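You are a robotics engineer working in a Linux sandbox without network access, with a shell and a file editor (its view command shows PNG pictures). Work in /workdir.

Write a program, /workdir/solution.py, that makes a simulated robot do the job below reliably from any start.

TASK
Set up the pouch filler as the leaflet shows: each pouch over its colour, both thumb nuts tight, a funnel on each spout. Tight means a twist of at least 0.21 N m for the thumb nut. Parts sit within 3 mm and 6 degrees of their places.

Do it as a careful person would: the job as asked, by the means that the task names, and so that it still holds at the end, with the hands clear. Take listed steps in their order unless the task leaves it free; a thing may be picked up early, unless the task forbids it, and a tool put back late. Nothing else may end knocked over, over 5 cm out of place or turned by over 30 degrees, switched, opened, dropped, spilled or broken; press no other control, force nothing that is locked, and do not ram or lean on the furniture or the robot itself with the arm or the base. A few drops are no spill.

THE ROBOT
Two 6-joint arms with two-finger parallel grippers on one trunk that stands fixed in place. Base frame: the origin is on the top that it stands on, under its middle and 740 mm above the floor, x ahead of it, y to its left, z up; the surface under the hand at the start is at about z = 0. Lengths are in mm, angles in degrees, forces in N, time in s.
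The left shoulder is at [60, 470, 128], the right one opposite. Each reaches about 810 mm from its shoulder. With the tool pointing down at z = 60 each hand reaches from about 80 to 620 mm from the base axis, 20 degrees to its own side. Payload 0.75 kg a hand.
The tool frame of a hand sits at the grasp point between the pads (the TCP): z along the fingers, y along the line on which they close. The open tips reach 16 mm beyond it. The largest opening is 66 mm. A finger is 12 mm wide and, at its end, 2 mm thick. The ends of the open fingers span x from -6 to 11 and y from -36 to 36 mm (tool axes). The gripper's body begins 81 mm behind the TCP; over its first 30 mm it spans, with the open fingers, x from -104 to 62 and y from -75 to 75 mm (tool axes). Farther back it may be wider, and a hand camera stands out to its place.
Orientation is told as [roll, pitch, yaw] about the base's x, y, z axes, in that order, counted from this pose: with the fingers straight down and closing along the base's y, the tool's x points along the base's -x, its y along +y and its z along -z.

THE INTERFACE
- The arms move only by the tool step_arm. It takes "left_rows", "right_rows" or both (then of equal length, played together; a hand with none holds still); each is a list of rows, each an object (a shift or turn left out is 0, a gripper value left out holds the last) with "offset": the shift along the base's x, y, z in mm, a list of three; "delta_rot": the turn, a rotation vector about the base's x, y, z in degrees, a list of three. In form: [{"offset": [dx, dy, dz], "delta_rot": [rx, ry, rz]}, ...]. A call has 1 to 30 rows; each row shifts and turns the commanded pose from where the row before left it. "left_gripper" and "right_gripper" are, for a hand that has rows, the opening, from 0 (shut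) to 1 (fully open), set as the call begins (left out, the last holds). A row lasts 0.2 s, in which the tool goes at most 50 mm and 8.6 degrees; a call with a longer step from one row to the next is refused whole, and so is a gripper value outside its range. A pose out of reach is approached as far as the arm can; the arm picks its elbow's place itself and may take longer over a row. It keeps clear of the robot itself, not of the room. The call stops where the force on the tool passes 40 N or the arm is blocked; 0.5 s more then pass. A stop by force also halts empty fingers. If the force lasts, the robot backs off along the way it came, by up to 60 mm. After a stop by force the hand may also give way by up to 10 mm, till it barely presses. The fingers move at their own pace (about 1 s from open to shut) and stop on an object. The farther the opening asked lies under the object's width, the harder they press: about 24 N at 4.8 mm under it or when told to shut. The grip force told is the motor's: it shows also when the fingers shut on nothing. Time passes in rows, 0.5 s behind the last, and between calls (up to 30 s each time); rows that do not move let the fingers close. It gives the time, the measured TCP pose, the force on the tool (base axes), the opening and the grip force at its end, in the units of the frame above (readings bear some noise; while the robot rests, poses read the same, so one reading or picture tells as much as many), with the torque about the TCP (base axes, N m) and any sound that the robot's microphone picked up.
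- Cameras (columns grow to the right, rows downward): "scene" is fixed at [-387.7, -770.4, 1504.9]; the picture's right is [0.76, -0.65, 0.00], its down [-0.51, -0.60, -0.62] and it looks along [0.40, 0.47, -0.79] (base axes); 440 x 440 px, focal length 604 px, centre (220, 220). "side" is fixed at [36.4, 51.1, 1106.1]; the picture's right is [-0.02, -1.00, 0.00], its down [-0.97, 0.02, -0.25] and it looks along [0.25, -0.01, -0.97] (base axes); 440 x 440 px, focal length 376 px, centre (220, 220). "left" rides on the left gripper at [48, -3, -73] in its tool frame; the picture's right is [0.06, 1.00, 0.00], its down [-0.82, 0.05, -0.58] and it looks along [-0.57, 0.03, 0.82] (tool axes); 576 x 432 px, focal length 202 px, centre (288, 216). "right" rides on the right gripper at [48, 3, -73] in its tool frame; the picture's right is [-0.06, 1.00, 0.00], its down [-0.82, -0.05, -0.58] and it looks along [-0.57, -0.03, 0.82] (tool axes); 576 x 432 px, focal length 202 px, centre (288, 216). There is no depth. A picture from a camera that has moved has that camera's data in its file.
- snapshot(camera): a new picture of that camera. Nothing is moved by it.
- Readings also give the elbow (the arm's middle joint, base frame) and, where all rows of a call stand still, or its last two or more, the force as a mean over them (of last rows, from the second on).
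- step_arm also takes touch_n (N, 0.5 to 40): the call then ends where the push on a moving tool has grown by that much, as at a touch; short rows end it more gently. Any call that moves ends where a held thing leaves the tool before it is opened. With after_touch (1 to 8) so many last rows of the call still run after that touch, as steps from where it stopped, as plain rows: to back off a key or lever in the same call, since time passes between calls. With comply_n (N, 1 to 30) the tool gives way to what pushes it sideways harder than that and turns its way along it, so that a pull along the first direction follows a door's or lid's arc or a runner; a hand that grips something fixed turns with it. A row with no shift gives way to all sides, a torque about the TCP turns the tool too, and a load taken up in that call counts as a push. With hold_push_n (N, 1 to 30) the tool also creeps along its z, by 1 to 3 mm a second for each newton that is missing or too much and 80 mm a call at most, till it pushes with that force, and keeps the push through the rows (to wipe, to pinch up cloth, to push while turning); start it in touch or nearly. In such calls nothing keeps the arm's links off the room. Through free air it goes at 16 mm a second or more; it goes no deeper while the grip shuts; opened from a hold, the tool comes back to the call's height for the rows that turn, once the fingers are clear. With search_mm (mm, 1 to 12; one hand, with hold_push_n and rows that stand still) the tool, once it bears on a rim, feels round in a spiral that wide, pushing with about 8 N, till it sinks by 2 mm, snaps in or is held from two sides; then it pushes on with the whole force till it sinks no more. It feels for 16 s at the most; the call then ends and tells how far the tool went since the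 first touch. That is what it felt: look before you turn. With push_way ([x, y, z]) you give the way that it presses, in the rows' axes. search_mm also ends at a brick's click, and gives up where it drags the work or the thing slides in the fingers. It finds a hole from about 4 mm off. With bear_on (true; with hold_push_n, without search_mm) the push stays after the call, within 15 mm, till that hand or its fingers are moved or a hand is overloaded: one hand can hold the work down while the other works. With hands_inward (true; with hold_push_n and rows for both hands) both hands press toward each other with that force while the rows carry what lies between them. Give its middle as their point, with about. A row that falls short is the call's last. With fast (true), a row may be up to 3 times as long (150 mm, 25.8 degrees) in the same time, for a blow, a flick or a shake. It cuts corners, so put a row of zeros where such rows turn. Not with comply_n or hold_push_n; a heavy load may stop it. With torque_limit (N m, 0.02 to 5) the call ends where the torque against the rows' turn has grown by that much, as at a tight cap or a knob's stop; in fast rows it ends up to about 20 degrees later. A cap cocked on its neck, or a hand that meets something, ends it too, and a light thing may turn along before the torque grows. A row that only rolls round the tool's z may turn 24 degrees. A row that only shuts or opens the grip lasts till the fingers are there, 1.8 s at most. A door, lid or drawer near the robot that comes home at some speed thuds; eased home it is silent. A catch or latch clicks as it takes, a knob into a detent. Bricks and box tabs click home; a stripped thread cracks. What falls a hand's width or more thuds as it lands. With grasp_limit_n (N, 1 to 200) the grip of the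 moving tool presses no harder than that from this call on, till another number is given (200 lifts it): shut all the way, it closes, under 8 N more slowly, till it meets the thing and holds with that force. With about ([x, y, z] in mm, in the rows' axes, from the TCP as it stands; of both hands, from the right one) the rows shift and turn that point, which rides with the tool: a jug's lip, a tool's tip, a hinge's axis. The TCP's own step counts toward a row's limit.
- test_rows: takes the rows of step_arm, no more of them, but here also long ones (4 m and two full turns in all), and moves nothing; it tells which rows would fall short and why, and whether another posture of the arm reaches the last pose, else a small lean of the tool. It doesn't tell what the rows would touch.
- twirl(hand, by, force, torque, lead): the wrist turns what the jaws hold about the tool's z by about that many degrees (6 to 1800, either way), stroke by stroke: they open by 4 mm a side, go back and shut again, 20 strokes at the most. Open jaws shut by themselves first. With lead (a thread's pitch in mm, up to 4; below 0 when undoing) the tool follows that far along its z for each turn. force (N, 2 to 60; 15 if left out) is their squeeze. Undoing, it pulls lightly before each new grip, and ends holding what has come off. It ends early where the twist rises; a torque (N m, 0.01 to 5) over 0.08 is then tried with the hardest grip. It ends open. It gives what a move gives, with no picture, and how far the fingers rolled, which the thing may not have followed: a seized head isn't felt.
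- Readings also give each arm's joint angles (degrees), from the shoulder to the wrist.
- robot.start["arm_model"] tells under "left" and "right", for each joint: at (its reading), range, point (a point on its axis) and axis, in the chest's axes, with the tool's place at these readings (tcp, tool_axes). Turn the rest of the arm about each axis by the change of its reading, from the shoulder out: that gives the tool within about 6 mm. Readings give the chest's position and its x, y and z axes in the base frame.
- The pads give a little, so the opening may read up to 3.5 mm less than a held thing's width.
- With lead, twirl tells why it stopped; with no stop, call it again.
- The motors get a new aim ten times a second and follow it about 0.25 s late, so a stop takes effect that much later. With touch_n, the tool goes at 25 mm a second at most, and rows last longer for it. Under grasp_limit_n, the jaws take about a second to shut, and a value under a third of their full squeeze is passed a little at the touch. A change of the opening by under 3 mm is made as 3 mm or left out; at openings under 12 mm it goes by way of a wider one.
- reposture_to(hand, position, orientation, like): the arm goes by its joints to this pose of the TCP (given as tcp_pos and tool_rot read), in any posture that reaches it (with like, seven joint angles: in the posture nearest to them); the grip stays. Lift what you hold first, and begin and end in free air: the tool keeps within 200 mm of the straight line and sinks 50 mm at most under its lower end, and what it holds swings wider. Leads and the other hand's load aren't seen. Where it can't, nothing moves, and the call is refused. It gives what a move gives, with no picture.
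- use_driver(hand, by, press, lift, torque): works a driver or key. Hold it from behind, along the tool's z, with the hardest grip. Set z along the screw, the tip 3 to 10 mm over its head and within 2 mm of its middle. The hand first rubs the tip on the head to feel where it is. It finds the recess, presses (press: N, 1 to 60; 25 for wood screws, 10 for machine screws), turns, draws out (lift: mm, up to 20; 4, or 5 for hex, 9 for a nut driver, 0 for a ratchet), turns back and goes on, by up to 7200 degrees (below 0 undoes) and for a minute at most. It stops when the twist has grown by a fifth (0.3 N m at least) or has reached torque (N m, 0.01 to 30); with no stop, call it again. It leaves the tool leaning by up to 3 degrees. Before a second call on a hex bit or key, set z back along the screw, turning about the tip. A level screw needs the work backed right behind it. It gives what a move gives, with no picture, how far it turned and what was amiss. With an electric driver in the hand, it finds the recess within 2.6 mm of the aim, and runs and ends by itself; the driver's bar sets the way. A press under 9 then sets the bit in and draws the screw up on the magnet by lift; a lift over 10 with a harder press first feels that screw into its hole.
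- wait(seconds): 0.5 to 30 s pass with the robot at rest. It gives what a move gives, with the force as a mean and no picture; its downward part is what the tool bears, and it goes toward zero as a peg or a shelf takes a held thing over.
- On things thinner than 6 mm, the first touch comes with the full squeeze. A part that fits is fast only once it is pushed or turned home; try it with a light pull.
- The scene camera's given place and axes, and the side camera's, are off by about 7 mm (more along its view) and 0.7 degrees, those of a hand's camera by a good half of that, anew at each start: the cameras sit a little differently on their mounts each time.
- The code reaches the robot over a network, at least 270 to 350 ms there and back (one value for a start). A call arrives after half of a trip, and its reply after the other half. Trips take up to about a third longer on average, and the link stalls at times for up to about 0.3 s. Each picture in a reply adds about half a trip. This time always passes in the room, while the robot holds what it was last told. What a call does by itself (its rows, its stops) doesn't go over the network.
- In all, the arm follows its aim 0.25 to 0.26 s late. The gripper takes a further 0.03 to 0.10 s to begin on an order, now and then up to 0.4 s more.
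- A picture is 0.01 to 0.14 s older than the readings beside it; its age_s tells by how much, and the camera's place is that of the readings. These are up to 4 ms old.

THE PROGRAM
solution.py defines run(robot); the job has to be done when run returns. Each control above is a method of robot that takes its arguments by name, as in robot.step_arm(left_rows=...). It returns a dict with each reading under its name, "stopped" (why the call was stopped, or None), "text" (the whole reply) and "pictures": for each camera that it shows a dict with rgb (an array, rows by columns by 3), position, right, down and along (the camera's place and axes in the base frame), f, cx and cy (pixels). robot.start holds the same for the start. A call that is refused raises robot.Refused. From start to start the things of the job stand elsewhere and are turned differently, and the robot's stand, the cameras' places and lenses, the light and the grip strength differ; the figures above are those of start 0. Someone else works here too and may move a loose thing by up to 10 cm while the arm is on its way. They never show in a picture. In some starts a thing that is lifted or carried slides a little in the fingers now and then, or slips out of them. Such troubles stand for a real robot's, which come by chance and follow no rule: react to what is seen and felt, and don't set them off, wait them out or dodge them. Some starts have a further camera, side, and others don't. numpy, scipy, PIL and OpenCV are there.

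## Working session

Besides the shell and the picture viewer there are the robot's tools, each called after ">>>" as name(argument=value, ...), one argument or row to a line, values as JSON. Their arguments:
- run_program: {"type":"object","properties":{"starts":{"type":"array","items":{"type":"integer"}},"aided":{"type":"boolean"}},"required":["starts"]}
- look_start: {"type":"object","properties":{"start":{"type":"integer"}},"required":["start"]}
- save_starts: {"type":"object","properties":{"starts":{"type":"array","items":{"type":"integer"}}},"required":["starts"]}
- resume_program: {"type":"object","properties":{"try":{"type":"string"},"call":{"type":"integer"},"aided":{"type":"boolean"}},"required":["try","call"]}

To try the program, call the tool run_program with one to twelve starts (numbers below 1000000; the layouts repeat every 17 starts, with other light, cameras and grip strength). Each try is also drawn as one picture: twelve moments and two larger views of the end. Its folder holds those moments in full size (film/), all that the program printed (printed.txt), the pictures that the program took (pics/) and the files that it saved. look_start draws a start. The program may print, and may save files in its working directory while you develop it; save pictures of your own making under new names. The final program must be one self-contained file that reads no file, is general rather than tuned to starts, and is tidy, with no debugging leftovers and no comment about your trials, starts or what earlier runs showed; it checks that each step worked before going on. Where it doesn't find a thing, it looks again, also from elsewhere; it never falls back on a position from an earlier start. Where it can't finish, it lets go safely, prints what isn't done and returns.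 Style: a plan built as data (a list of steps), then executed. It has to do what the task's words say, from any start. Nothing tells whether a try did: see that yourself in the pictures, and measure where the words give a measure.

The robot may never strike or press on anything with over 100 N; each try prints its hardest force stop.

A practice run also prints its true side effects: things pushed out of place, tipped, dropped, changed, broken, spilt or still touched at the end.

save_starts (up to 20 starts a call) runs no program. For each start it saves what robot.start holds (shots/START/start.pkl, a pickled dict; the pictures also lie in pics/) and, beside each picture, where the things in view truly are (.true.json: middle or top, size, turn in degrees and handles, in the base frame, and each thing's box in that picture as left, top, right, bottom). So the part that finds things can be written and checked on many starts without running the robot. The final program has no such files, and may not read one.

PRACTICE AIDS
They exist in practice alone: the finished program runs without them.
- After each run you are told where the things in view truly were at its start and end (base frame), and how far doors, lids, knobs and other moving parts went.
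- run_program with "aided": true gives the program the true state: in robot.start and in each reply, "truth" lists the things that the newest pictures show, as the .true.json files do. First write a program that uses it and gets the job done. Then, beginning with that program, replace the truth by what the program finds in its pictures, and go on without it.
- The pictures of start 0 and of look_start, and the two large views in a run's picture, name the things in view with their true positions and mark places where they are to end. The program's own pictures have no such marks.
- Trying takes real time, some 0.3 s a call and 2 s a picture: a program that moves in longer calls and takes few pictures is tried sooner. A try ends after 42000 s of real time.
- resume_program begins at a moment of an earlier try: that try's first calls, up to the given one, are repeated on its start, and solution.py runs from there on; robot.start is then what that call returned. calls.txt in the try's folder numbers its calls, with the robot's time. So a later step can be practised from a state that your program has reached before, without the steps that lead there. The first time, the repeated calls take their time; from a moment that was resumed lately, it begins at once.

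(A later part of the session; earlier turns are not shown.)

```bash
cd /workdir/dev; cat src/c_vision.py src/d_finding.py
```

```text
# ------------------------------------------------------------------------- pictures

def soft(values):
    return 1 / (1 + np.exp(-np.clip(values, -20, 20)))


def log_colours(rgb):
    """Brightness, and hue along magenta-green and along red-blue."""
    image = cv2.GaussianBlur(rgb.astype(np.float32), (0, 0), 0.7)
    red, green, blue = np.moveaxis(np.log(image + 8), -1, 0)
    return image.mean(2), red + blue - 2 * green, red - blue


def table_tone(pictures):
    """The table's brightness and hues to one camera: the commonest bright, greenish colour."""
    pixels = np.concatenate([np.stack(log_colours(p["rgb"]), -1)[:170:3, ::3].reshape(-1, 3)
                             for p in pictures])
    pixels = pixels[(pixels[:, 0] > 60) & (abs(pixels[:, 2]) < 0.6)]
    near = pixels[:, 1] < np.percentile(pixels[:, 1], 50)
    for _ in range(4):
        tone = np.median(pixels[near], 0)
        near = (abs(pixels[:, 1] - tone[1]) < 0.05) & (abs(pixels[:, 2] - tone[2]) < 0.15)
    return tone


def sample(image, pixels):
    maps = pixels.astype(np.float32)
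    return cv2.remap(image, maps[..., 0], maps[..., 1], cv2.INTER_LINEAR,
                     borderMode=cv2.BORDER_REPLICATE)


class View:
    """A hand camera's picture, sorted into colours, and where the camera was."""

    SPREAD = np.array([0.4, 0.4, 0.4, 0.08, 0.08, 0.08])

    def __init__(self, arm, picture, opening):
        self.arm, self.spread, self.error = arm, self.SPREAD, np.zeros(6)
        self.joints = arm.solve(read_camera(picture) @ inv(arm.given_mount))
        self.focal, self.centre = picture["f"], np.array([picture["cx"], picture["cy"]]) - 0.5
        self.size = np.array(picture["rgb"].shape[1::-1])
        self.fingers = [Thing("finger", FINGERS[sign], shift(y=sign * opening / 2), arm)
                        for sign in FINGERS]
        grey, magenta, red = log_colours(picture["rgb"])
        magenta, red = magenta - arm.tone[1], red - arm.tone[2]
        table = soft((0.09 - abs(magenta)) / 0.02) * soft((0.25 - abs(red)) / 0.04)
        lit = (table > 0.8) & (grey > 40)
        light = grey / (np.percentile(grey[lit], 60) if lit.sum() > 3000 else arm.tone[0])
        dark = soft((0.34 - light) / 0.025)
        colours = {"table": table * (1 - dark),
                   "pale": soft((magenta - 0.08) / 0.018) * soft((0.33 - abs(red)) / 0.04) * (1 - dark),
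                   "dark": dark * soft((0.5 - abs(red)) / 0.06) * soft((magenta + 0.3) / 0.06),
                   "blue": soft((-red - 0.6) / 0.08), "brass": soft((red - 0.7) / 0.08),
                   "kale": soft((-magenta - 0.24) / 0.05),
                   "carrot": soft((red - 0.62) / 0.07) * soft((magenta + 0.15) / 0.05) * (1 - dark)}
        colours["white"] = colours["pale"] * soft((light - 0.87) / 0.03)
        self.colours = {name: (255 * share).astype(np.uint8) for name, share in colours.items()}
        self.image = np.dstack([picture["rgb"], 128 + np.clip(magenta, -0.5, 0.5) * grey]).astype(np.uint8)
        self.locate()

    def locate(self):
        self.frames = self.arm.true_frames(self.joints)
        self.tool = nudged(self.frames[-1], self.error)
        self.camera = self.tool @ self.arm.mount

    def pose_of(self, thing):
        if thing.bearer:
            return self.tool @ np.diag([1, thing.squash, 1, 1]) @ thing.pose
        return thing.pose

    def project(self, points):
        local = (points - self.camera[:3, 3]) @ self.camera[:3, :3]
        depth = local[..., 2]
        return local[..., :2] / np.maximum(depth, 1)[..., None] * self.focal + self.centre, depth

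    def open_area(self, things=()):
        """A mask of the picture's part that neither the gripper nor these things cover."""
        mask = np.full(self.size[::-1], 255, np.uint8)
        for thing in [*self.fingers, *things]:
            for piece in thing.shape.pieces:
                pixels, depth = self.project(carry(self.pose_of(thing), piece))
                if thing.bearer or depth.min() > 10:
                    cv2.fillConvexPoly(mask, cv2.convexHull(pixels.astype(np.int32)), 0)
        mask[-25:] = 0
        return cv2.erode(mask, np.ones((9, 9)))

    def share(self, colour, pixels):
        return sample(self.colours[colour], pixels) / 255

    def outline(self, thing, others):
        """The thing's edge samples that stand out in this picture, and their outward normals."""
        pose, eye, shape = self.pose_of(thing), self.camera[:3, 3], thing.shape
        points, stretch = carry(pose, shape.samples[:, 0]), shape.samples[:, 1] @ pose[:3, :3].T
        faces = np.moveaxis(shape.samples[:, 2:] @ inv(pose[:3, :3]), 1, 0)
        facing = [((eye - points) * face).sum(1) > 0 for face in faces]
        pixels, depth = self.project(points)
        shown = (facing[0] != facing[1]) & (depth > 15)
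        shown &= (pixels > 4).all(1) & (pixels < self.size - (5, 25)).all(1)
        index = np.flatnonzero(shown)
        for other in [thing] + [t for t in self.fingers + others if t is not thing]:
            if len(index) and other.bearer in (None, self.arm):
                back = inv(self.pose_of(other))
                local_eye, local = carry(back, eye[None])[0], carry(back, points[index])
                miss = norm(np.cross(unit(local - local_eye), other.shape.middle - local_eye), axis=1)
                if other is thing:
                    hidden = shape.hides(local_eye, local, -0.05, shape.colours[index])
                    index = index[~hidden | shape.in_hole[index]]
                elif miss.min() < other.shape.radius + 2:
                    index = index[~other.shape.hides(local_eye, local, 1.5, shape.colours[index])]
        points, pixels = points[index], pixels[index]
        along = (self.project(points + stretch[index] / 100)[0] - pixels) * 100
        normals = unit(along[:, ::-1] * (-1, 1))
        outward = faces[0][index] + faces[1][index]
        normals *= np.sign(((self.project(points + outward / 100)[0] - pixels) * normals).sum(1))[:, None]
        return points, pixels, normals, np.minimum(norm(along, axis=1) / 5, 1), shape.colours[index]

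    def match(self, thing, others, reach):
        """Looks for the thing's outline within reach pixels of where it is expected."""
        points, pixels, normals, weights, colours = self.outline(thing, others)
        if not len(points):
            return None
        steps = np.arange(-np.ceil(reach) - 4.5, np.ceil(reach) + 2.6, 0.5)
        lines = pixels[:, None] + steps[:, None] * normals[:, None]
        own = np.zeros(lines.shape[:2])
        for colour in set(colours):
            own[colours == colour] = self.share(colour, lines[colours == colour])
        values = sample(self.image, lines).astype(float)
        slope = np.pad(norm(values[:, 2:] - values[:, :-2], axis=2), ((0, 0), (1, 1)))
        inside = np.maximum.reduce([own[:, :-14], own[:, 4:-10], own[:, 6:-8]])
        border = np.pad(inside * (1 - own[:, 14:]), ((0, 0), (9, 5)))
        best = np.argmax(slope * border * np.exp(-0.5 * (steps / reach)**2), 1).clip(5, len(steps) - 6)
        rows, around = np.arange(len(best)), np.arange(-3, 4)
        peak = slope[rows[:, None], best[:, None] + around]
        peak = np.maximum(peak - peak.max(1, keepdims=True) / 2, 1e-9)
        offsets = steps[best] + (peak @ around) / peak.sum(1) / 2
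        found = (border[rows, best] > 0.4) & (slope[rows, best] > 5)
        return Match(points, pixels + normals * offsets[:, None], normals, weights, found, offsets)


Match = namedtuple("Match", "points pixels normals weights found offsets")


# ---------------------------------------------------------- fitting poses to pictures

def twists(axes, origin):
    """How points move, as (shift at the base origin, turn), under shifts along and turns about axes."""
    turns = np.radians(axes.T)
    return np.block([[axes, np.cross(origin, turns).T], [np.zeros((3, 3)), turns.T]])


def camera_twists(view):
    """The camera's motion under each of its arm's errors."""
    axes = np.radians([f[:3, axis] * sign for f, axis, sign
                       in zip(view.frames, (Z, Y, Y, X, Y, X), view.arm.signs)])
    joints = np.c_[np.cross([f[:3, 3] for f in view.frames[:6]], axes), axes].T
    return np.c_[joints, np.eye(6, 3), twists(view.tool[:3, :3], view.camera[:3, 3])]


def adjust(views, scene, spreads, reaches, fixed=(), arms=(), steady=False, offset=0.0):
    """Moves things, views and arm errors till the outlines lie on the pictures' edges.

    spreads tells how far each free thing may be off, along and about its pivot's axes, and
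    the search begins offset spreads away. The fixed things only serve to locate the
    cameras, which steady keeps where they are.
    """
    spreads = {**spreads, **{view: view.spread for view in views if not steady},
               **{arm: arm.SPREAD for arm in arms}}
    ends = np.cumsum([len(spread) for spread in spreads.values()])
    where = {owner: np.arange(end - len(spreads[owner]), end) for owner, end in zip(spreads, ends)}
    stiffness = np.concatenate(list(spreads.values())).astype(float)**-2
    guesses = {thing: (thing.pivot, thing.pose) for thing in spreads if isinstance(thing, Thing)}

    def place_things():
        for free, (pivot, guess) in guesses.items():
            free.pose = pivot @ nudged(np.eye(4), free.error) @ inv(pivot) @ guess

    for thing in guesses:
        thing.error = offset * spreads[thing]
    place_things()
    for reach in reaches:
        matches = []
        for view in views:
            for thing in [*guesses, *fixed, *(view.fingers if view.arm in arms else ())]:
                match = view.match(thing, scene, reach) if thing.bearer in (None, view.arm) else None
                if match and match.found.any():
                    match = Match(*[column[match.found] for column in match])
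                    matches.append((view, thing, carry(inv(view.pose_of(thing)), match.points), match))
        for scale in (reach / 2, reach / 4, reach / 6):
            normal = np.diag(stiffness)
            slope = stiffness * np.concatenate([owner.error for owner in spreads])
            for view, thing, local, match in matches:
                pose = view.pose_of(thing)
                points = carry(pose, local)
                pixels, depth = view.project(points)
                misses = ((pixels - match.pixels) * match.normals).sum(1)
                pull = np.c_[match.normals * view.focal, -((pixels - view.centre) * match.normals).sum(1)]
                pull = pull @ view.camera[:3, :3].T / depth[:, None]
                parts = {}
                if thing in where:
                    pivot = (view.tool if thing.bearer else np.eye(4)) @ guesses[thing][0]
                    parts[thing] = twists(pivot[:3, :3], pivot[:3, 3] + pivot[:3, :3] @ thing.error[:3])
                if view.arm in where:
                    parts[view.arm] = -camera_twists(view) * (np.arange(15) >= 9 * bool(thing.bearer))
                if view in where and not thing.bearer:
                    parts[view] = -twists(np.eye(3), view.tool[:3, 3])
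                if parts:
                    index = np.concatenate([where[owner] for owner in parts])
                    rows = np.c_[pull, np.cross(points, pull)] @ np.hstack(list(parts.values()))
                    noise = max(scale, 0.4 * thing.shape.rough)
                    weighted = rows.T * match.weights / (noise**2 + misses**2)
                    normal[np.ix_(index, index)] += weighted @ rows
                    slope[index] += weighted @ misses
            step = np.linalg.solve(normal, -slope)
            for owner in spreads:
                owner.error = owner.error + step[where[owner]]
            place_things()
            for view in () if steady else views:
                view.locate()


def support(views, scene, thing):
    """The share of the thing's visible outline that the pictures bear out, and that outline's size."""
    met = seen = 0.0
    for view in views:
        match = view.match(thing, scene, 1.5 + thing.shape.rough)
        if match:
            near = np.maximum(thing.shape.rough * view.focal / view.project(match.points)[1], 1.3)
            met += match.weights[match.found & (abs(match.offsets) < near)].sum()
            seen += match.weights.sum()
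    return met / (seen + 1), seen


def refit(views, scene, thing, spread, good=0.7, tries=16):
    """Fits one thing from ever other first guesses till its support is good; gives the best support."""
    guess, random, results = thing.pose, np.random.default_rng(0), []
    for attempt in range(tries):
        thing.pose = guess
        adjust(views, scene, {thing: spread}, (12, 7, 4, 2.5), steady=True,
               offset=random.uniform(-2, 2, 6) * (attempt > 0))
        share, size = support(views, scene, thing)
        results.append((share - 0.01 * norm(thing.error / spread), size, thing.pose))
        if share > good or size < 5 and not attempt:
            break
    share, size, thing.pose = max(results, key=lambda result: result[0])
    return share, size


def follow(views, scene, thing, spread, enough, gain, slack=0.0):
    """Moves a thing that has too little support, if a pose more than slack away has clearly more."""
    before, kept = thing.pose, support(views, scene, thing)[0]
    if kept < enough:
        share, size = refit(views, scene, thing, spread, max(enough, kept + gain) + 0.05)
        moved = norm(carry(thing.pose, thing.shape.corners) - carry(before, thing.shape.corners), axis=1)
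        if share < kept + gain or size < 8 or moved.max() < slack:
            thing.pose = before
        print("   follow %s %.2f>%.2f" % (thing.name, kept, share), thing.error.round(1) if thing.pose is not before else "kept")  #D
    return thing.pose is not before


# ------------------------------------------------------------------- finding things

CELL = 4.0
GRID = np.stack(np.meshgrid(np.arange(-40, 860, CELL), np.arange(-660, 780, CELL), indexing="ij"), -1)
LEVELS = np.array([8.0, 17, 30, 42, 54, 74, 94])
SHOWN = 0.45
UPRIGHT = np.array([20, 20, 2, 0.02, 0.02, 15])
TUMBLED = np.array([20, 20, 10, 12, 12, 15])


def spread_of(thing):
    return UPRIGHT if tilt_of(thing.pose) < 0.3 else TUMBLED


def top_view(view, image, z):
    """The image laid onto the grid at height z, and how sharp it is there."""
    corner = np.array([[CELL, 0, GRID[0, 0, 0]], [0, CELL, GRID[0, 0, 1]], [0, 0, z], [0, 0, 1]])
    lens = np.array([[view.focal, 0, view.centre[0]], [0, view.focal, view.centre[1]], [0, 0, 1]])
    warp = (lens @ inv(view.camera)[:3] @ corner)[:, [1, 0, 2]]
    laid = cv2.warpPerspective(image, warp, GRID.shape[1::-1], flags=cv2.INTER_LINEAR | cv2.WARP_INVERSE_MAP)
    rows, columns = np.ogrid[:GRID.shape[0], :GRID.shape[1]]
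    depth = (warp[2, 0] * columns + warp[2, 1] * rows + warp[2, 2]).astype(np.float32)
    return laid.astype(np.float32) / 255, (depth > 20) * (200 / np.maximum(depth, 200))**2


def evidence(views, colour, levels, known=()):
    """For each level and cell: 1 where all pictures show the colour, -1 where they see through it.

    The parts of the pictures that the known things cover do not count.
    """
    votes, weights = np.zeros((2, len(levels)) + GRID.shape[:2], np.float32)
    for view in views:
        image = np.dstack([view.colours[colour], view.colours["table"], view.open_area(known)])
        for k, z in enumerate(levels):
            laid, sharpness = top_view(view, image, z)
            weight = sharpness * laid[..., 2]
            votes[k] += weight * (laid[..., 0] - 2 * laid[..., 1])
            weights[k] += weight
    return np.clip(votes / (weights + 0.02), -1, 1)


def stencil(shape, pose, levels):
    """Weights that reward the shape's cross-sections and penalise a fringe around them."""
    half = int(norm(carry(pose, shape.corners)[:, :2], axis=1).max() / CELL) + 4
    steps = CELL * np.arange(-half, half + 1)
    points = np.stack(np.meshgrid(steps, steps, levels, indexing="ij"), -1)
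    outside = np.moveaxis(shape.distance(carry(inv(pose), points)), -1, 0)
    inside = outside < 0
    covered = np.minimum.accumulate(outside[::-1])[::-1]
    fringe = (covered > 1) & (covered < 11) & (inside.sum((1, 2)) > 0)[:, None, None]
    return (inside / inside.sum() - 0.6 * fringe / fringe.sum()).astype(np.float32)


def guesses(views, shape, allowed, most, least=0.4):
    """The likeliest poses of a shape that rests on the table with its middle in an allowed cell."""
    levels = LEVELS[LEVELS < shape.pieces[0][:, 2].max()]
    layers = evidence(views, shape.colour, levels)
    results = []
    for rest in shape.rests:
        rest = shift(*-carry(rest, shape.middle[None])[0, :2]) @ rest
        poses = shape.headings(rest, min(20, 800 / shape.radius))
        scores = np.array([sum(cv2.filter2D(layer, -1, weights, borderType=cv2.BORDER_CONSTANT)
                               for layer, weights in zip(layers, stencil(shape, pose, levels))
                               if weights.any()) for pose in poses])
        best = np.where(allowed, scores.max(0), -1)
        for _ in range(most):
            cell = np.unravel_index(best.argmax(), best.shape)
            if best[cell] > least:
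                results.append((best[cell], shift(*GRID[cell]) @ poses[scores[:, cell[0], cell[1]].argmax()]))
            best[norm(GRID - GRID[cell], axis=-1) < 0.5 * shape.radius] = -1
    return [pose for _, pose in sorted(results, key=lambda result: -result[0])]


def tumbles(views, scene, shape, origin):
    """Likely poses, of any turn and height, for a shape that has fallen from the origin pose."""
    step, random = 8.0, np.random.default_rng(len(views))
    levels = np.arange(-step, 200, step)
    known = [thing for thing in scene if thing.shape.colour == shape.colour]
    layers = evidence(views, shape.colour, levels, known)
    layers[0] = -1
    points = random.uniform(-1, 1, (3000, 3)) * (shape.corners.max(0) - shape.middle + 12)
    outside = shape.distance(points + shape.middle)
    inner, fringe = points[outside < 0][:60], points[(outside > 3) & (outside < 12)][:60]

    def scores(poses):
        cells = (carry(poses, np.r_[inner, fringe]) - (*GRID[0, 0], -step)) / (CELL, CELL, step)
        values = map_coordinates(layers, np.moveaxis(cells, -1, 0)[[Z, X, Y]], order=1, mode="nearest")
        return values[:, :len(inner)].mean(1) - 0.6 * values[:, len(inner):].mean(1)

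    start = origin @ shift(*shape.middle)
    steps = random.normal(size=(12000, 6)) * (90, 90, 0, 100, 100, 100) * random.random((12000, 1))
    steps[:, Z] = -random.random(12000) * start[Z, 3]
    poses = nudged(start, steps)
    straight_down = poses[norm(steps[:, [0, 1, 3, 4, 5]], axis=1).argsort()[:12]]
    poses = poses[scores(poses).argsort()[-120:]]
    for size in np.geomspace(12, 2, 120):
        others = nudged(poses, random.normal(size=(len(poses), 6)) * size * np.repeat([1, 70 / shape.radius], 3))
        poses = np.where((scores(others) > scores(poses))[:, None, None], others, poses)
    return list(np.r_[poses[scores(poses).argsort()[::-2][:40]], straight_down] @ shift(*-shape.middle))


def overlap(thing, other):
    """Whether the thing's core lies inside the other thing."""
    core = carry(thing.pose, (thing.shape.corners + thing.shape.middle) / 2)
    inside = other.shape.distance(carry(inv(other.pose), core)) < 0
    return inside.mean() > 0.2


def find(views, scene, name, shape, count, poses):
    """Up to count things of this shape, near these poses, that the pictures show and the scene lacks."""
    scored = []
    for pose in poses:
        thing = Thing(name, shape, pose)
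        adjust(views, scene, {thing: spread_of(thing)}, (8, 5, 3, 2), steady=True)
        share, size = support(views, scene, thing)
        if share > SHOWN and size > 5 and carry(thing.pose, shape.corners)[:, Z].min() > -3 - shape.rough:
            scored.append(((share - SHOWN) * size, thing))
    trace_find(scored)  #D
    found, twins = [], [thing for thing in scene if thing.shape is shape]
    for _, thing in sorted(scored, key=lambda item: -item[0]):
        if len(found) < count and not any(overlap(thing, other) for other in found + twins):
            found.append(thing)
    return found


def footprint(things, margin):
    """The cells that lie under these things or within margin of them."""
    mask = np.zeros(GRID.shape[:2], np.uint8)
    for thing in things:
        cells = (carry(thing.pose, thing.shape.corners)[:, 1::-1] - GRID[0, 0, ::-1]) / CELL
        cv2.fillConvexPoly(mask, cv2.convexHull(cells.round().astype(np.int32)), 1)
    return distances(mask) <= margin


def distances(mask):
    """For each cell, how far it is to the nearest cell of the mask."""
    return cv2.distanceTransform((mask == 0).astype(np.uint8), cv2.DIST_L2, 5).clip(0, 999) * CELL


class Room:
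    """The walls behind and beside the table, the leaflets before them, and unknown clutter."""

    TRUNK, CLUTTER_HIGH, LEAFLET_HIGH, LEAFLET_DEEP = 45, 112, 265, 193

    def __init__(self, views):
        _, labels, sizes, _ = cv2.connectedComponentsWithStats(self.note_bare(views).astype(np.uint8))
        table = labels == 1 + sizes[1:, cv2.CC_STAT_AREA].argmax()
        self.back = GRID[table.sum(1) > 12, 0, 0].max()
        self.side = GRID[0, table.sum(0) > 25, 1].max()
        self.clutter = np.full(GRID.shape[:2], 999.0)
        self.leaflets = list(self.find_leaflets(table))

    def note_bare(self, views):
        """Notes where most pictures show the bare table; gives the cells where any does."""
        best, votes, weights = np.zeros((3,) + GRID.shape[:2], np.float32)
        for view in views:
            laid, sharpness = top_view(view, np.dstack([view.colours["table"], view.open_area()]), 0)
            weight = sharpness * laid[..., 1]
            best = np.maximum(best, laid[..., 0] * (weight > 0.08))
            votes += weight * laid[..., 0]
            weights += weight
        self.bare = votes > 0.45 * weights + 0.01
        return best > 0.7

    def find_leaflets(self, table):
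        """A leaflet leans back from where the table ends well short of the wall."""
        ys, ends = GRID[0, :, 1], np.where(table, GRID[..., 0], 0).max(0)
        short = (ends < self.back - 90) & (ends > self.back - 300)
        for columns in np.split(np.arange(len(ys)), np.flatnonzero(np.diff(short)) + 1):
            if short[columns[0]] and len(columns) > 20:
                slope, foot = siegelslopes(ends[columns], ys[columns])
                corners = [(foot + slope * y + x, y, z) for y in ys[columns[[0, -1]]] + (-8, 8) for x, z
                           in ((0, 0), (self.LEAFLET_DEEP, 0), (self.LEAFLET_DEEP, self.LEAFLET_HIGH))]
                yield Thing("leaflet", Shape(("pale", np.array(corners))), np.eye(4))

    def within(self, margin):
        return (GRID[..., 0] < self.back - margin) & (GRID[..., 1] < self.side - margin)

    def note_clutter(self, scene):
        self.bare |= footprint(scene, 28)
        rest = cv2.morphologyEx((~self.bare & self.within(25)).astype(np.uint8), cv2.MORPH_OPEN,
                                np.ones((6, 6)))
        self.clutter = distances(rest)
```

```bash
cd /workdir/dev; cat src/e_planning.py src/f_motion.py
```

```text
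# ------------------------------------------------------------- grasps and free ways

Part = namedtuple("Part", "shape count turns grasps spares width opening squeeze entry")
Move = namedtuple("Move", "cost arm thing pick place target")


def pinches(z, headings, leans, off_centre=0.0):
    """Tool poses, in a part's frame, that put the pads on its axis at height z."""
    return np.array([shift(z=z) @ spin(Z, heading) @ spin(Y, lean) @ FINGERS_DOWN
                     @ shift(off_centre) @ shift(*-PAD) for heading in headings for lean in leans])


def turns(step):
    return spin(Z, np.arange(0, 360, step))


NONE = np.zeros((0, 4, 4))
SPOUT_PINCHES = (pinches(106, (80, 90, 100), range(-60, 1, 10)),
                 np.r_[pinches(106, (30, 60, 120, 150), range(-60, 61, 20)),
                       pinches(106, [90], range(-110, 111, 10))])
PARTS = {
    "rack": Part(RACK, 1, turns(180), pinches(26, [90], range(-30, 31, 10)), NONE, 18.5, 38, 200, 50),
    "kale": Part(POUCHES["kale"], 2, turns(180), *SPOUT_PINCHES, 13, 38, 10, 75),
    "carrot": Part(POUCHES["carrot"], 2, turns(180), *SPOUT_PINCHES, 13, 38, 10, 75),
    "bridge": Part(BRIDGE, 1, turns(180), pinches(8, [0], range(-35, 36, 5)), NONE, 44, 58, 200, 45),
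    "nut": Part(NUT, 2, turns(45), pinches(9.5, [22.5], [0], PAD[0]),
                pinches(12, [22.5], range(-180, 180, 5)), 28, 46, 200, 40),
    "funnel": Part(FUNNEL, 4, turns(15), pinches(47, [0], range(-100, 101, 10)),
                   pinches(47, [0], range(110, 251, 10)), 52.6, 66, 200, 65)}
HOVER = 55

ARM_BALLS = {1: np.array([(0, 0, z, 45) for z in (150, 225, 300)]),
             2: np.array([(x, 0, 0, 42) for x in range(0, 301, 60)])}
BODY_BALLS = [(48, 0, -88, 22), (-82, 0, -112, 31), (-45, 0, -118, 26), (0, 0, -135, 40), (0, 0, -170, 36),
              *[(0, y, -98, 25) for y in (-52, -26, 0, 26, 52)]]
FINGER_BALLS = np.concatenate([
    np.array(tip) + np.outer([0, 0.1, 0.22, 0.4, 0.65, 1], np.subtract(root, tip)) for tip, root in (
        ((9, 1, 16.7, 0), (9, 36, -37, 2)), ((9, 1, 16.7, 0), (21, 8, -46, 2)),
        ((-1.3, 1, 16, 0), (-26, 8, -57, 2)), ((-1.3, 2, 16, 0), (-21, 29, -57, 2)),
        ((4, 3, 10, 2), (-2, 19, -62, 24)))])


def hand_balls(opening, held=None):
    """Balls (x, y, z, radius) in the tool frame that cover the hand and what it holds."""
    finger = FINGER_BALLS + (0, opening / 2, 0, 0)
    balls = [BODY_BALLS, finger, finger * (1, -1, 1, 1)]
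    if held:
        skin = carry(held.pose, held.shape.skin)
        balls.append(np.c_[skin, np.full(len(skin), 2)])
    return np.concatenate(balls)


def gaps_to(things, room, points, radii):
    """The least distance of each set of balls to the table, the room and each of the things."""
    x, y, z = np.moveaxis(points, -1, 0)
    cells = ((points[..., :2] - GRID[0, 0]) / CELL).round().astype(int).clip(0, np.array(GRID.shape[:2]) - 1)
    clutter = np.maximum(room.clutter[cells[..., 0], cells[..., 1]], z - room.CLUTTER_HIGH)
    walls = np.minimum.reduce([room.back - x, room.side - y, np.hypot(x, y) - room.TRUNK, clutter])
    gaps = [(z - radii).min(-1), (walls - radii).min(-1)]
    for thing in things:
        corners = carry(thing.pose, thing.shape.corners)
        outside = np.maximum(corners.min(0) - points, points - corners.max(0)).max(-1) - radii
        near = outside < 40
        outside[near] = (thing.shape.distance(carry(inv(thing.pose), points[near]))
                         - np.broadcast_to(radii, near.shape)[near])
        gaps.append(outside.min(-1))
    return np.stack(gaps, -1)


def crowding(gaps, wanted):
    return (np.maximum(1 - gaps / wanted, 0)**2).sum(-1)


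def leeway(joints):
    """How far the joints are from their limits and the wrist from the waist's axis; below 0 is too near."""
    lean, bend = np.radians(joints[..., 1:2]), np.radians(joints[..., 2:3])
    wrist = UPPER_ARM * np.sin(lean) + ELBOW_OFFSET * np.cos(lean) + FOREARM * np.sin(lean + bend)
    limits = np.minimum(joints - JOINT_LOW, JOINT_HIGH - joints)
    return np.nan_to_num(np.concatenate([limits, (wrist - 100) / 5], -1), nan=-99)


class Planner:
    """Finds grasps and ways among the given things."""

    def __init__(self, room, things):
        self.room, self.things = room, [thing for thing in things if not thing.bearer]

    def without(self, thing):
        return Planner(self.room, [other for other in self.things if other is not thing])

    def gaps(self, arm, joints, hand):
        frames, balls = arm.true_frames(joints), {**ARM_BALLS, 6: hand}
        points = np.concatenate([carry(frames[link], balls[link][:, :3]) for link in balls], -2)
        radii = np.concatenate([balls[link][:, 3] for link in balls])
        gaps = gaps_to(self.things, self.room, points, radii)
        other_arm = (points[..., 1] * arm.side - radii).min(-1) + 290
        return np.concatenate([gaps, other_arm[..., None]], -1)

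    def efforts(self, arm, tools, opening, height):
        """What it costs to come down from this height to each tool pose; infinite where it can't."""
        joints = np.stack([arm.joints_for(shift(z=z) @ tools) for z in np.linspace(0, height, 4)], -2)
        spare = leeway(joints).min(-2)
        fit = (spare.min(-1) > 0) & (abs(tools[..., 2, 1]) < 0.2) & (tools[..., 2, 2] < 0.1)
        gaps = self.gaps(arm, joints[fit], hand_balls(opening)).min(-2)
        cost = (4 * crowding(gaps[:, 1:], 30) + crowding(spare[fit], 15) + 2 * (1 + tools[fit][:, 2, 2])
                + np.maximum(tools[fit][:, 2, 0], 0))
        costs = np.full(fit.shape, np.inf)
        costs[fit] = np.where(gaps.min(-1) > 1.2, cost, np.inf)
        return costs

    def options(self, arm, part, pose, grasps, height):
        """For each grasp, the cost and the tool pose of its best turn about the part's axis."""
        tools = pose @ part.turns[:, None] @ grasps
        costs = self.efforts(arm, tools, part.opening, height)
        return costs.min(0), tools[costs.argmin(0), np.arange(len(grasps))]

    def move(self, arms, thing, target, final=True):
        """The easiest way to take the thing to the target with one grasp, or None."""
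        part, planner, moves = PARTS[thing.name], self.without(thing), []
        grasps = part.grasps if final else np.concatenate([part.grasps, part.spares])
        for arm in arms:
            taking, picks = planner.options(arm, part, thing.pose, grasps, HOVER)
            able = np.isfinite(taking)
            if able.any():
                putting, places = planner.options(arm, part, target, grasps[able], part.entry if final else 40)
                costs = taking[able] + putting
                best = costs.argmin()
                moves.append(Move(costs[best], arm, thing, picks[able][best], places[best], target))
        return cheapest(moves)

    def can_take(self, arms, thing):
        return self.move(arms, thing, thing.pose, final=False) is not None

    def free_spots(self, thing, later):
        """Poses on the bare table where the thing could wait, the nearest and roomiest first."""
        others = self.without(thing).things + later.things
        spots = GRID[::8, ::8][(self.room.bare & self.room.within(60) & (GRID[..., 0] > 70))[::8, ::8]]
        spots = spots[(abs(spots[:, 1]) < 380) & (spots[:, 0] < 520)]
        shape = thing.shape
        rests = [spin(Z, heading_of(thing.pose)) @ pose for rest in shape.rests
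                 if tilt_of(rest) < tilt_of(thing.pose) + 40 for pose in shape.headings(rest, 45)]
        poses = np.array([shift(*spot) @ rest for spot in spots for rest in rests])
        gaps = gaps_to(others, self.room, carry(poses, shape.skin), 0)[:, 1:]
        costs = (3 * crowding(gaps, 40) + norm(poses[:, :2, 3] - thing.pose[:2, 3], axis=1) / 300
                 - poses[:, 2, 2] / 2)
        clear = gaps.min(1) > 18
        return poses[clear][costs[clear].argsort()]

    def relay(self, arms, thing, later, target=None):
        """A move to a spot from which the thing can be taken again among the later things.

        With a target, one more move has to get it there.
        """
        moves = []
        for spot in self.free_spots(thing, later)[:400] if self.can_take(arms, thing) else ():
            onward = later.move(arms, Thing(thing.name, thing.shape, spot), spot if target is None else target,
                                final=target is not None)
            first = onward and self.move(arms, thing, spot, final=False)
            if first:
                moves.append(first._replace(cost=first.cost + onward.cost))
                if len(moves) == 12 or moves[-1].cost < 1:
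                    break
        return cheapest(moves)

    def set_aside(self, arm, later):
        """A move that puts the held thing on the table, near the hand."""
        thing, part = arm.held, PARTS[arm.held.name]
        spots = self.free_spots(Thing(thing.name, thing.shape, arm.tool @ thing.pose), later)[:400]
        for spot in spots:
            costs, places = self.options(arm, part, spot, inv(thing.pose)[None], 40)
            if costs[0] < 4:
                return Move(costs[0], arm, thing, None, places[0], spot)
        raise Trouble("no place to set the %s down was found" % thing.name)

    def viewpoints(self, arm, x, y):
        """Joint readings from which the hand's camera sees this place from several sides."""
        sight = arm.mount @ shift(0, -100, 240)
        tools = np.array([shift(x, y, 70) @ spin(Z, heading) @ spin(Y, lean) @ FINGERS_DOWN @ shift(*-sight[:3, 3])
                          for heading in range(0, 360, 20) for lean in (-45, -30, 5, 20)])
        joints = arm.joints_for(tools[self.efforts(arm, tools, 66, 0) < 2])
        return joints[joints[:, 5].argsort()][::len(joints) // 5 + 1]

    def route(self, arm, start, end, hand):
        """Joint waypoints from start to end that keep clear of everything, or None.

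        They are the cheapest path through random postures, whose links are checked as needed.
        """
        least = np.minimum(self.gaps(arm, np.array([start, end]), hand).min(0) - 3, 12)
        random = np.random.default_rng(len(self.things))
        steps = random.normal(size=(700, 6)) * (80, 80, 0, 15, 15, 15) * random.random((700, 1))
        steps[:, 2] = random.random(700) * 220
        steps[:12] = np.outer(np.repeat(np.arange(1, 7), 2), (0, 0, 30, 0, 0, 0))
        anchors = arm.true_tool(np.array([start, end] * 350))
        nodes = arm.joints_for(np.array([nudged(anchor, step) for anchor, step in zip(anchors, steps)]))
        nodes = np.r_[[start, end], nodes[leeway(nodes).min(1) > 0]]
        gaps = self.gaps(arm, nodes, hand)
        nodes, crowded = [values[(gaps > least).all(1)][:120] for values in (nodes, crowding(gaps, 40))]
        lengths = norm((nodes[:, None] - nodes) * (1, 1, 1, 0.3, 0.5, 0.2), axis=-1)
        costs = 10 + lengths * (1 + 20 * (crowded[:, None] + crowded))
        checked = np.eye(len(nodes), dtype=bool)
        while True:
            totals, after = dijkstra(costs, indices=1, return_predecessors=True, directed=False)
            if not np.isfinite(totals[0]):
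                return None
            path = [0]
            while path[-1] != 1:
                path.append(after[path[-1]])
            links = [link for link in zip(path, path[1:]) if not checked[link]]
            if not links:
                return list(nodes[path[1:]])
            for i, j in links:
                gaps = self.gaps(arm, np.linspace(nodes[i], nodes[j], 4 + int(lengths[i, j] / 2)), hand)
                cost = 10 + lengths[i, j] * (1 + 40 * crowding(gaps, 40).mean())
                costs[i, j] = costs[j, i] = cost if (gaps > least).all() else np.inf
                checked[i, j] = checked[j, i] = True


def cheapest(moves):
    return min((move for move in moves if move and np.isfinite(move.cost)), key=lambda move: move.cost,
               default=None)


# --------------------------------------------------------------------------- moving

class Trouble(Exception):
    """A step did not go as planned and has to be taken up afresh."""


class Arm(Chain):
    """Moves one arm.

    aim is the pose that it was last told, in terms of its readings; the soft joints rest
    SAG away from it, give or take half their PLAY. slip is what the newest picture showed
    the tool to be off from where the readings put it.
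    """

    SAG = np.array([0, -0.8, -0.55, 0, 0, 0])
    PLAY = np.array([0.3, 1.2, 0.4, 0.25, 0.3, 0.25])

    def __init__(self, robot, hand):
        self.robot, self.hand = robot, hand
        self.aim = read_tool(robot.start, hand)
        super().__init__(1 if hand == "left" else -1,
                         inv(self.aim) @ read_camera(robot.start["pictures"][hand]))
        self.heading, self.slip = np.zeros(6), np.zeros(6)
        self.tone = self.held = None
        self.note(robot.start)

    def note(self, reading):
        self.reading, self.opening = reading, reading[self.hand + "_gripper_width"]
        self.joints = self.solve(read_tool(reading, self.hand))

    @property
    def tool(self):
        return nudged(self.true_tool(self.joints), self.slip)

    def joints_at(self, goal):
        joints = self.joints_for(nudged(goal, -self.slip))
        if np.isnan(joints).any():
            raise Trouble("a pose is out of reach")
        return joints

    def call(self, control, **arguments):
        try:
            self.note(control(**arguments))
        except self.robot.Refused as refusal:
            raise Trouble(str(refusal)) from None

    def play(self, poses, opening=None, **options):
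        """Plays the poses as rows; tells whether a torque_limit ended them."""
        if opening is not None:
            options[self.hand + "_gripper"] = float(np.clip(opening / 66, 0, 1))
        for first in range(0, len(poses), 30):
            part = [self.aim, *poses[first:first + 30]]
            steps = [gap(a, b).tolist() for a, b in zip(part, part[1:])]
            rows = [{"offset": step[:3], "delta_rot": step[3:]} for step in steps]
            self.call(self.robot.step_arm, **{self.hand + "_rows": rows}, **options)
            self.aim = part[-1]
            why = self.reading["stopped"]
            if why:
                self.forget_aim()
                if "torque_limit" in options and "torque" in why:
                    return True
                raise Trouble(why)
        return False

    def steer(self, waypoints, pace, rest=1, **options):
        """Moves the aim through joint waypoints at up to pace mm a row, easing in and out."""
        path = np.array([self.solve(self.aim), *waypoints])
        if np.isnan(path).any():
            raise Trouble("a pose is out of reach")
        fine = np.concatenate([np.linspace(a, b, 25) for a, b in zip(path, path[1:])])
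        tools = self.frames(fine)[-1]
        turned = Rotation.from_matrix(tools[1:, :3, :3] @ tools[:-1, :3, :3].transpose(0, 2, 1)).magnitude()
        rows = np.maximum(norm(np.diff(tools[:, :3, 3], axis=0), axis=1) / pace, np.degrees(turned) / 7)
        done = np.r_[0, np.cumsum(rows + 1e-9)]
        count = int(done[-1]) + 1
        marks = np.cumsum([0.4] + [1] * count + [0.4]) if count > 1 else np.ones(1)
        joints = np.array([np.interp(marks / marks[-1] * done[-1], done, q) for q in fine.T]).T
        last = path[-1] - path[-2]
        self.heading = np.where(abs(last) > 0.02, np.sign(last), self.heading)
        poses = list(self.frames(joints)[-1])
        self.play(poses + poses[-1:] * rest, **options)

    def go(self, joints, pace=40.0, **options):
        """A free move to these joint readings."""
        self.steer([joints + self.SAG + self.PLAY / 2 * np.sign(joints - self.joints)], pace, **options)

    def reach(self, goal, pace=10.0, **options):
        """A short move to a true tool pose that makes up for the joints' lag and play."""
        change = self.joints_at(goal) - self.joints
        change[abs(change) < 0.1 * self.PLAY] = 0
        change += self.PLAY / 2 * (np.sign(change) - self.heading) * (change != 0)
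        self.steer([self.solve(self.aim) + change], pace, **options)

    def settle(self, goal, within, tries):
        """Reaches for the goal till the pads, or the held thing's foot, are close; gives the miss."""
        points = carry(self.held.pose, self.held.shape.feet) if self.held else PAD[None]
        for attempt in range(tries):
            self.reach(goal)
            misses = carry(self.tool, points) - carry(goal, points)
            miss = norm(misses * (1, 1, 0.5 if self.held else 1), axis=1).max()
            if miss < within * (1 + attempt / 4):
                break
        return miss

    def relax(self):
        """Sets the aim where the arm presses on nothing."""
        self.steer([self.joints + self.SAG], 10)
        self.heading = np.zeros(6)

    def rise(self, *heights):
        """Draws the tool straight up by way of these heights, as far as the arm reaches."""
        for goal in [shift(z=height) @ self.tool for height in heights]:
            if leeway(self.joints_for(goal)).min() > -8:
                self.reach(goal)

    def press(self, force, **options):
        """Lowers the tool till it bears with this force, then takes the force off."""
        self.call(self.robot.step_arm, **{self.hand + "_rows": [{"offset": [0, 0, 0]}] * 8},
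                  hold_push_n=force, push_way=[0, 0, -1], **options)
        self.forget_aim()

    def roll(self, degrees, pace, **options):
        """Turns the last joint alone; above 0 is the way that a screw goes in."""
        angles = np.linspace(0, degrees, int(np.ceil(abs(degrees) / pace)) + 1)[1:]
        return self.play(list(self.aim @ spin(Z, angles)), **options)

    @property
    def rolled(self):
        return self.joints[5] * self.signs[5]

    @property
    def twist(self):
        """The torque with which the hand turns a screw in, in N m."""
        return -read_tool(self.reading, self.hand)[:3, 2] @ self.reading[self.hand + "_wrist_torque"]

    def grip(self, opening, **options):
        self.play([self.aim] * 3, opening, **options)

    def bears(self, name):
        """Whether this part still keeps the shut fingers apart."""
        return self.opening > 0.3 * PARTS[name].width

    def forget_aim(self):
        """Sets the aim anew after a stop or a control that moves it by itself."""
        self.aim = self.frames(self.joints + self.SAG)[-1]
        turn = Rotation.from_matrix((self.aim @ inv(FINGERS_DOWN))[:3, :3]).as_euler("xyz", degrees=True)
        self.call(self.robot.reposture_to, hand=self.hand, position=self.aim[:3, 3].tolist(),
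                  orientation=turn.tolist(), like=self.reading[self.hand + "_joint angles"])
        self.heading = np.zeros(6)

    def picture(self):
        return self.robot.snapshot(camera=self.hand)["pictures"][self.hand]


def hand_pose(x, y, z, yaw=0.0, tilt=0.0, bearing=0.0):
    """Fingers down, turned by yaw, then tilted so that they point toward the bearing."""
    return shift(x, y, z) @ spin(Z, bearing) @ spin(Y, -tilt) @ spin(Z, yaw - bearing) @ FINGERS_DOWN


PARK = (330, 400, 300, 0, 0, 0)
SURVEY = [(330, 300, 300, -20, 0, 0), (330, 140, 260, 0, 0, 0), (410, 200, 300, 0, 25, 0),
          (400, 380, 300, 60, 15, 40), (360, 370, 320, 95, 0, 0), (330, 200, 230, 60, 20, 10),
          (190, 160, 300, 0, 0, 0), (340, 60, 240, -45, 35, -70), (260, 110, 280, -90, 0, 0),
          (220, 190, 280, -185, 0, 0), (400, 150, 260, -150, 15, -120), (390, 330, 300, -90, 0, 0)]


def station(arm, numbers):
    """The joint readings for a pose that is given for the left arm, mirrored for the right."""
    return arm.solve(hand_pose(*np.multiply(numbers, (1, arm.side, 1, arm.side, 1, arm.side))))
```

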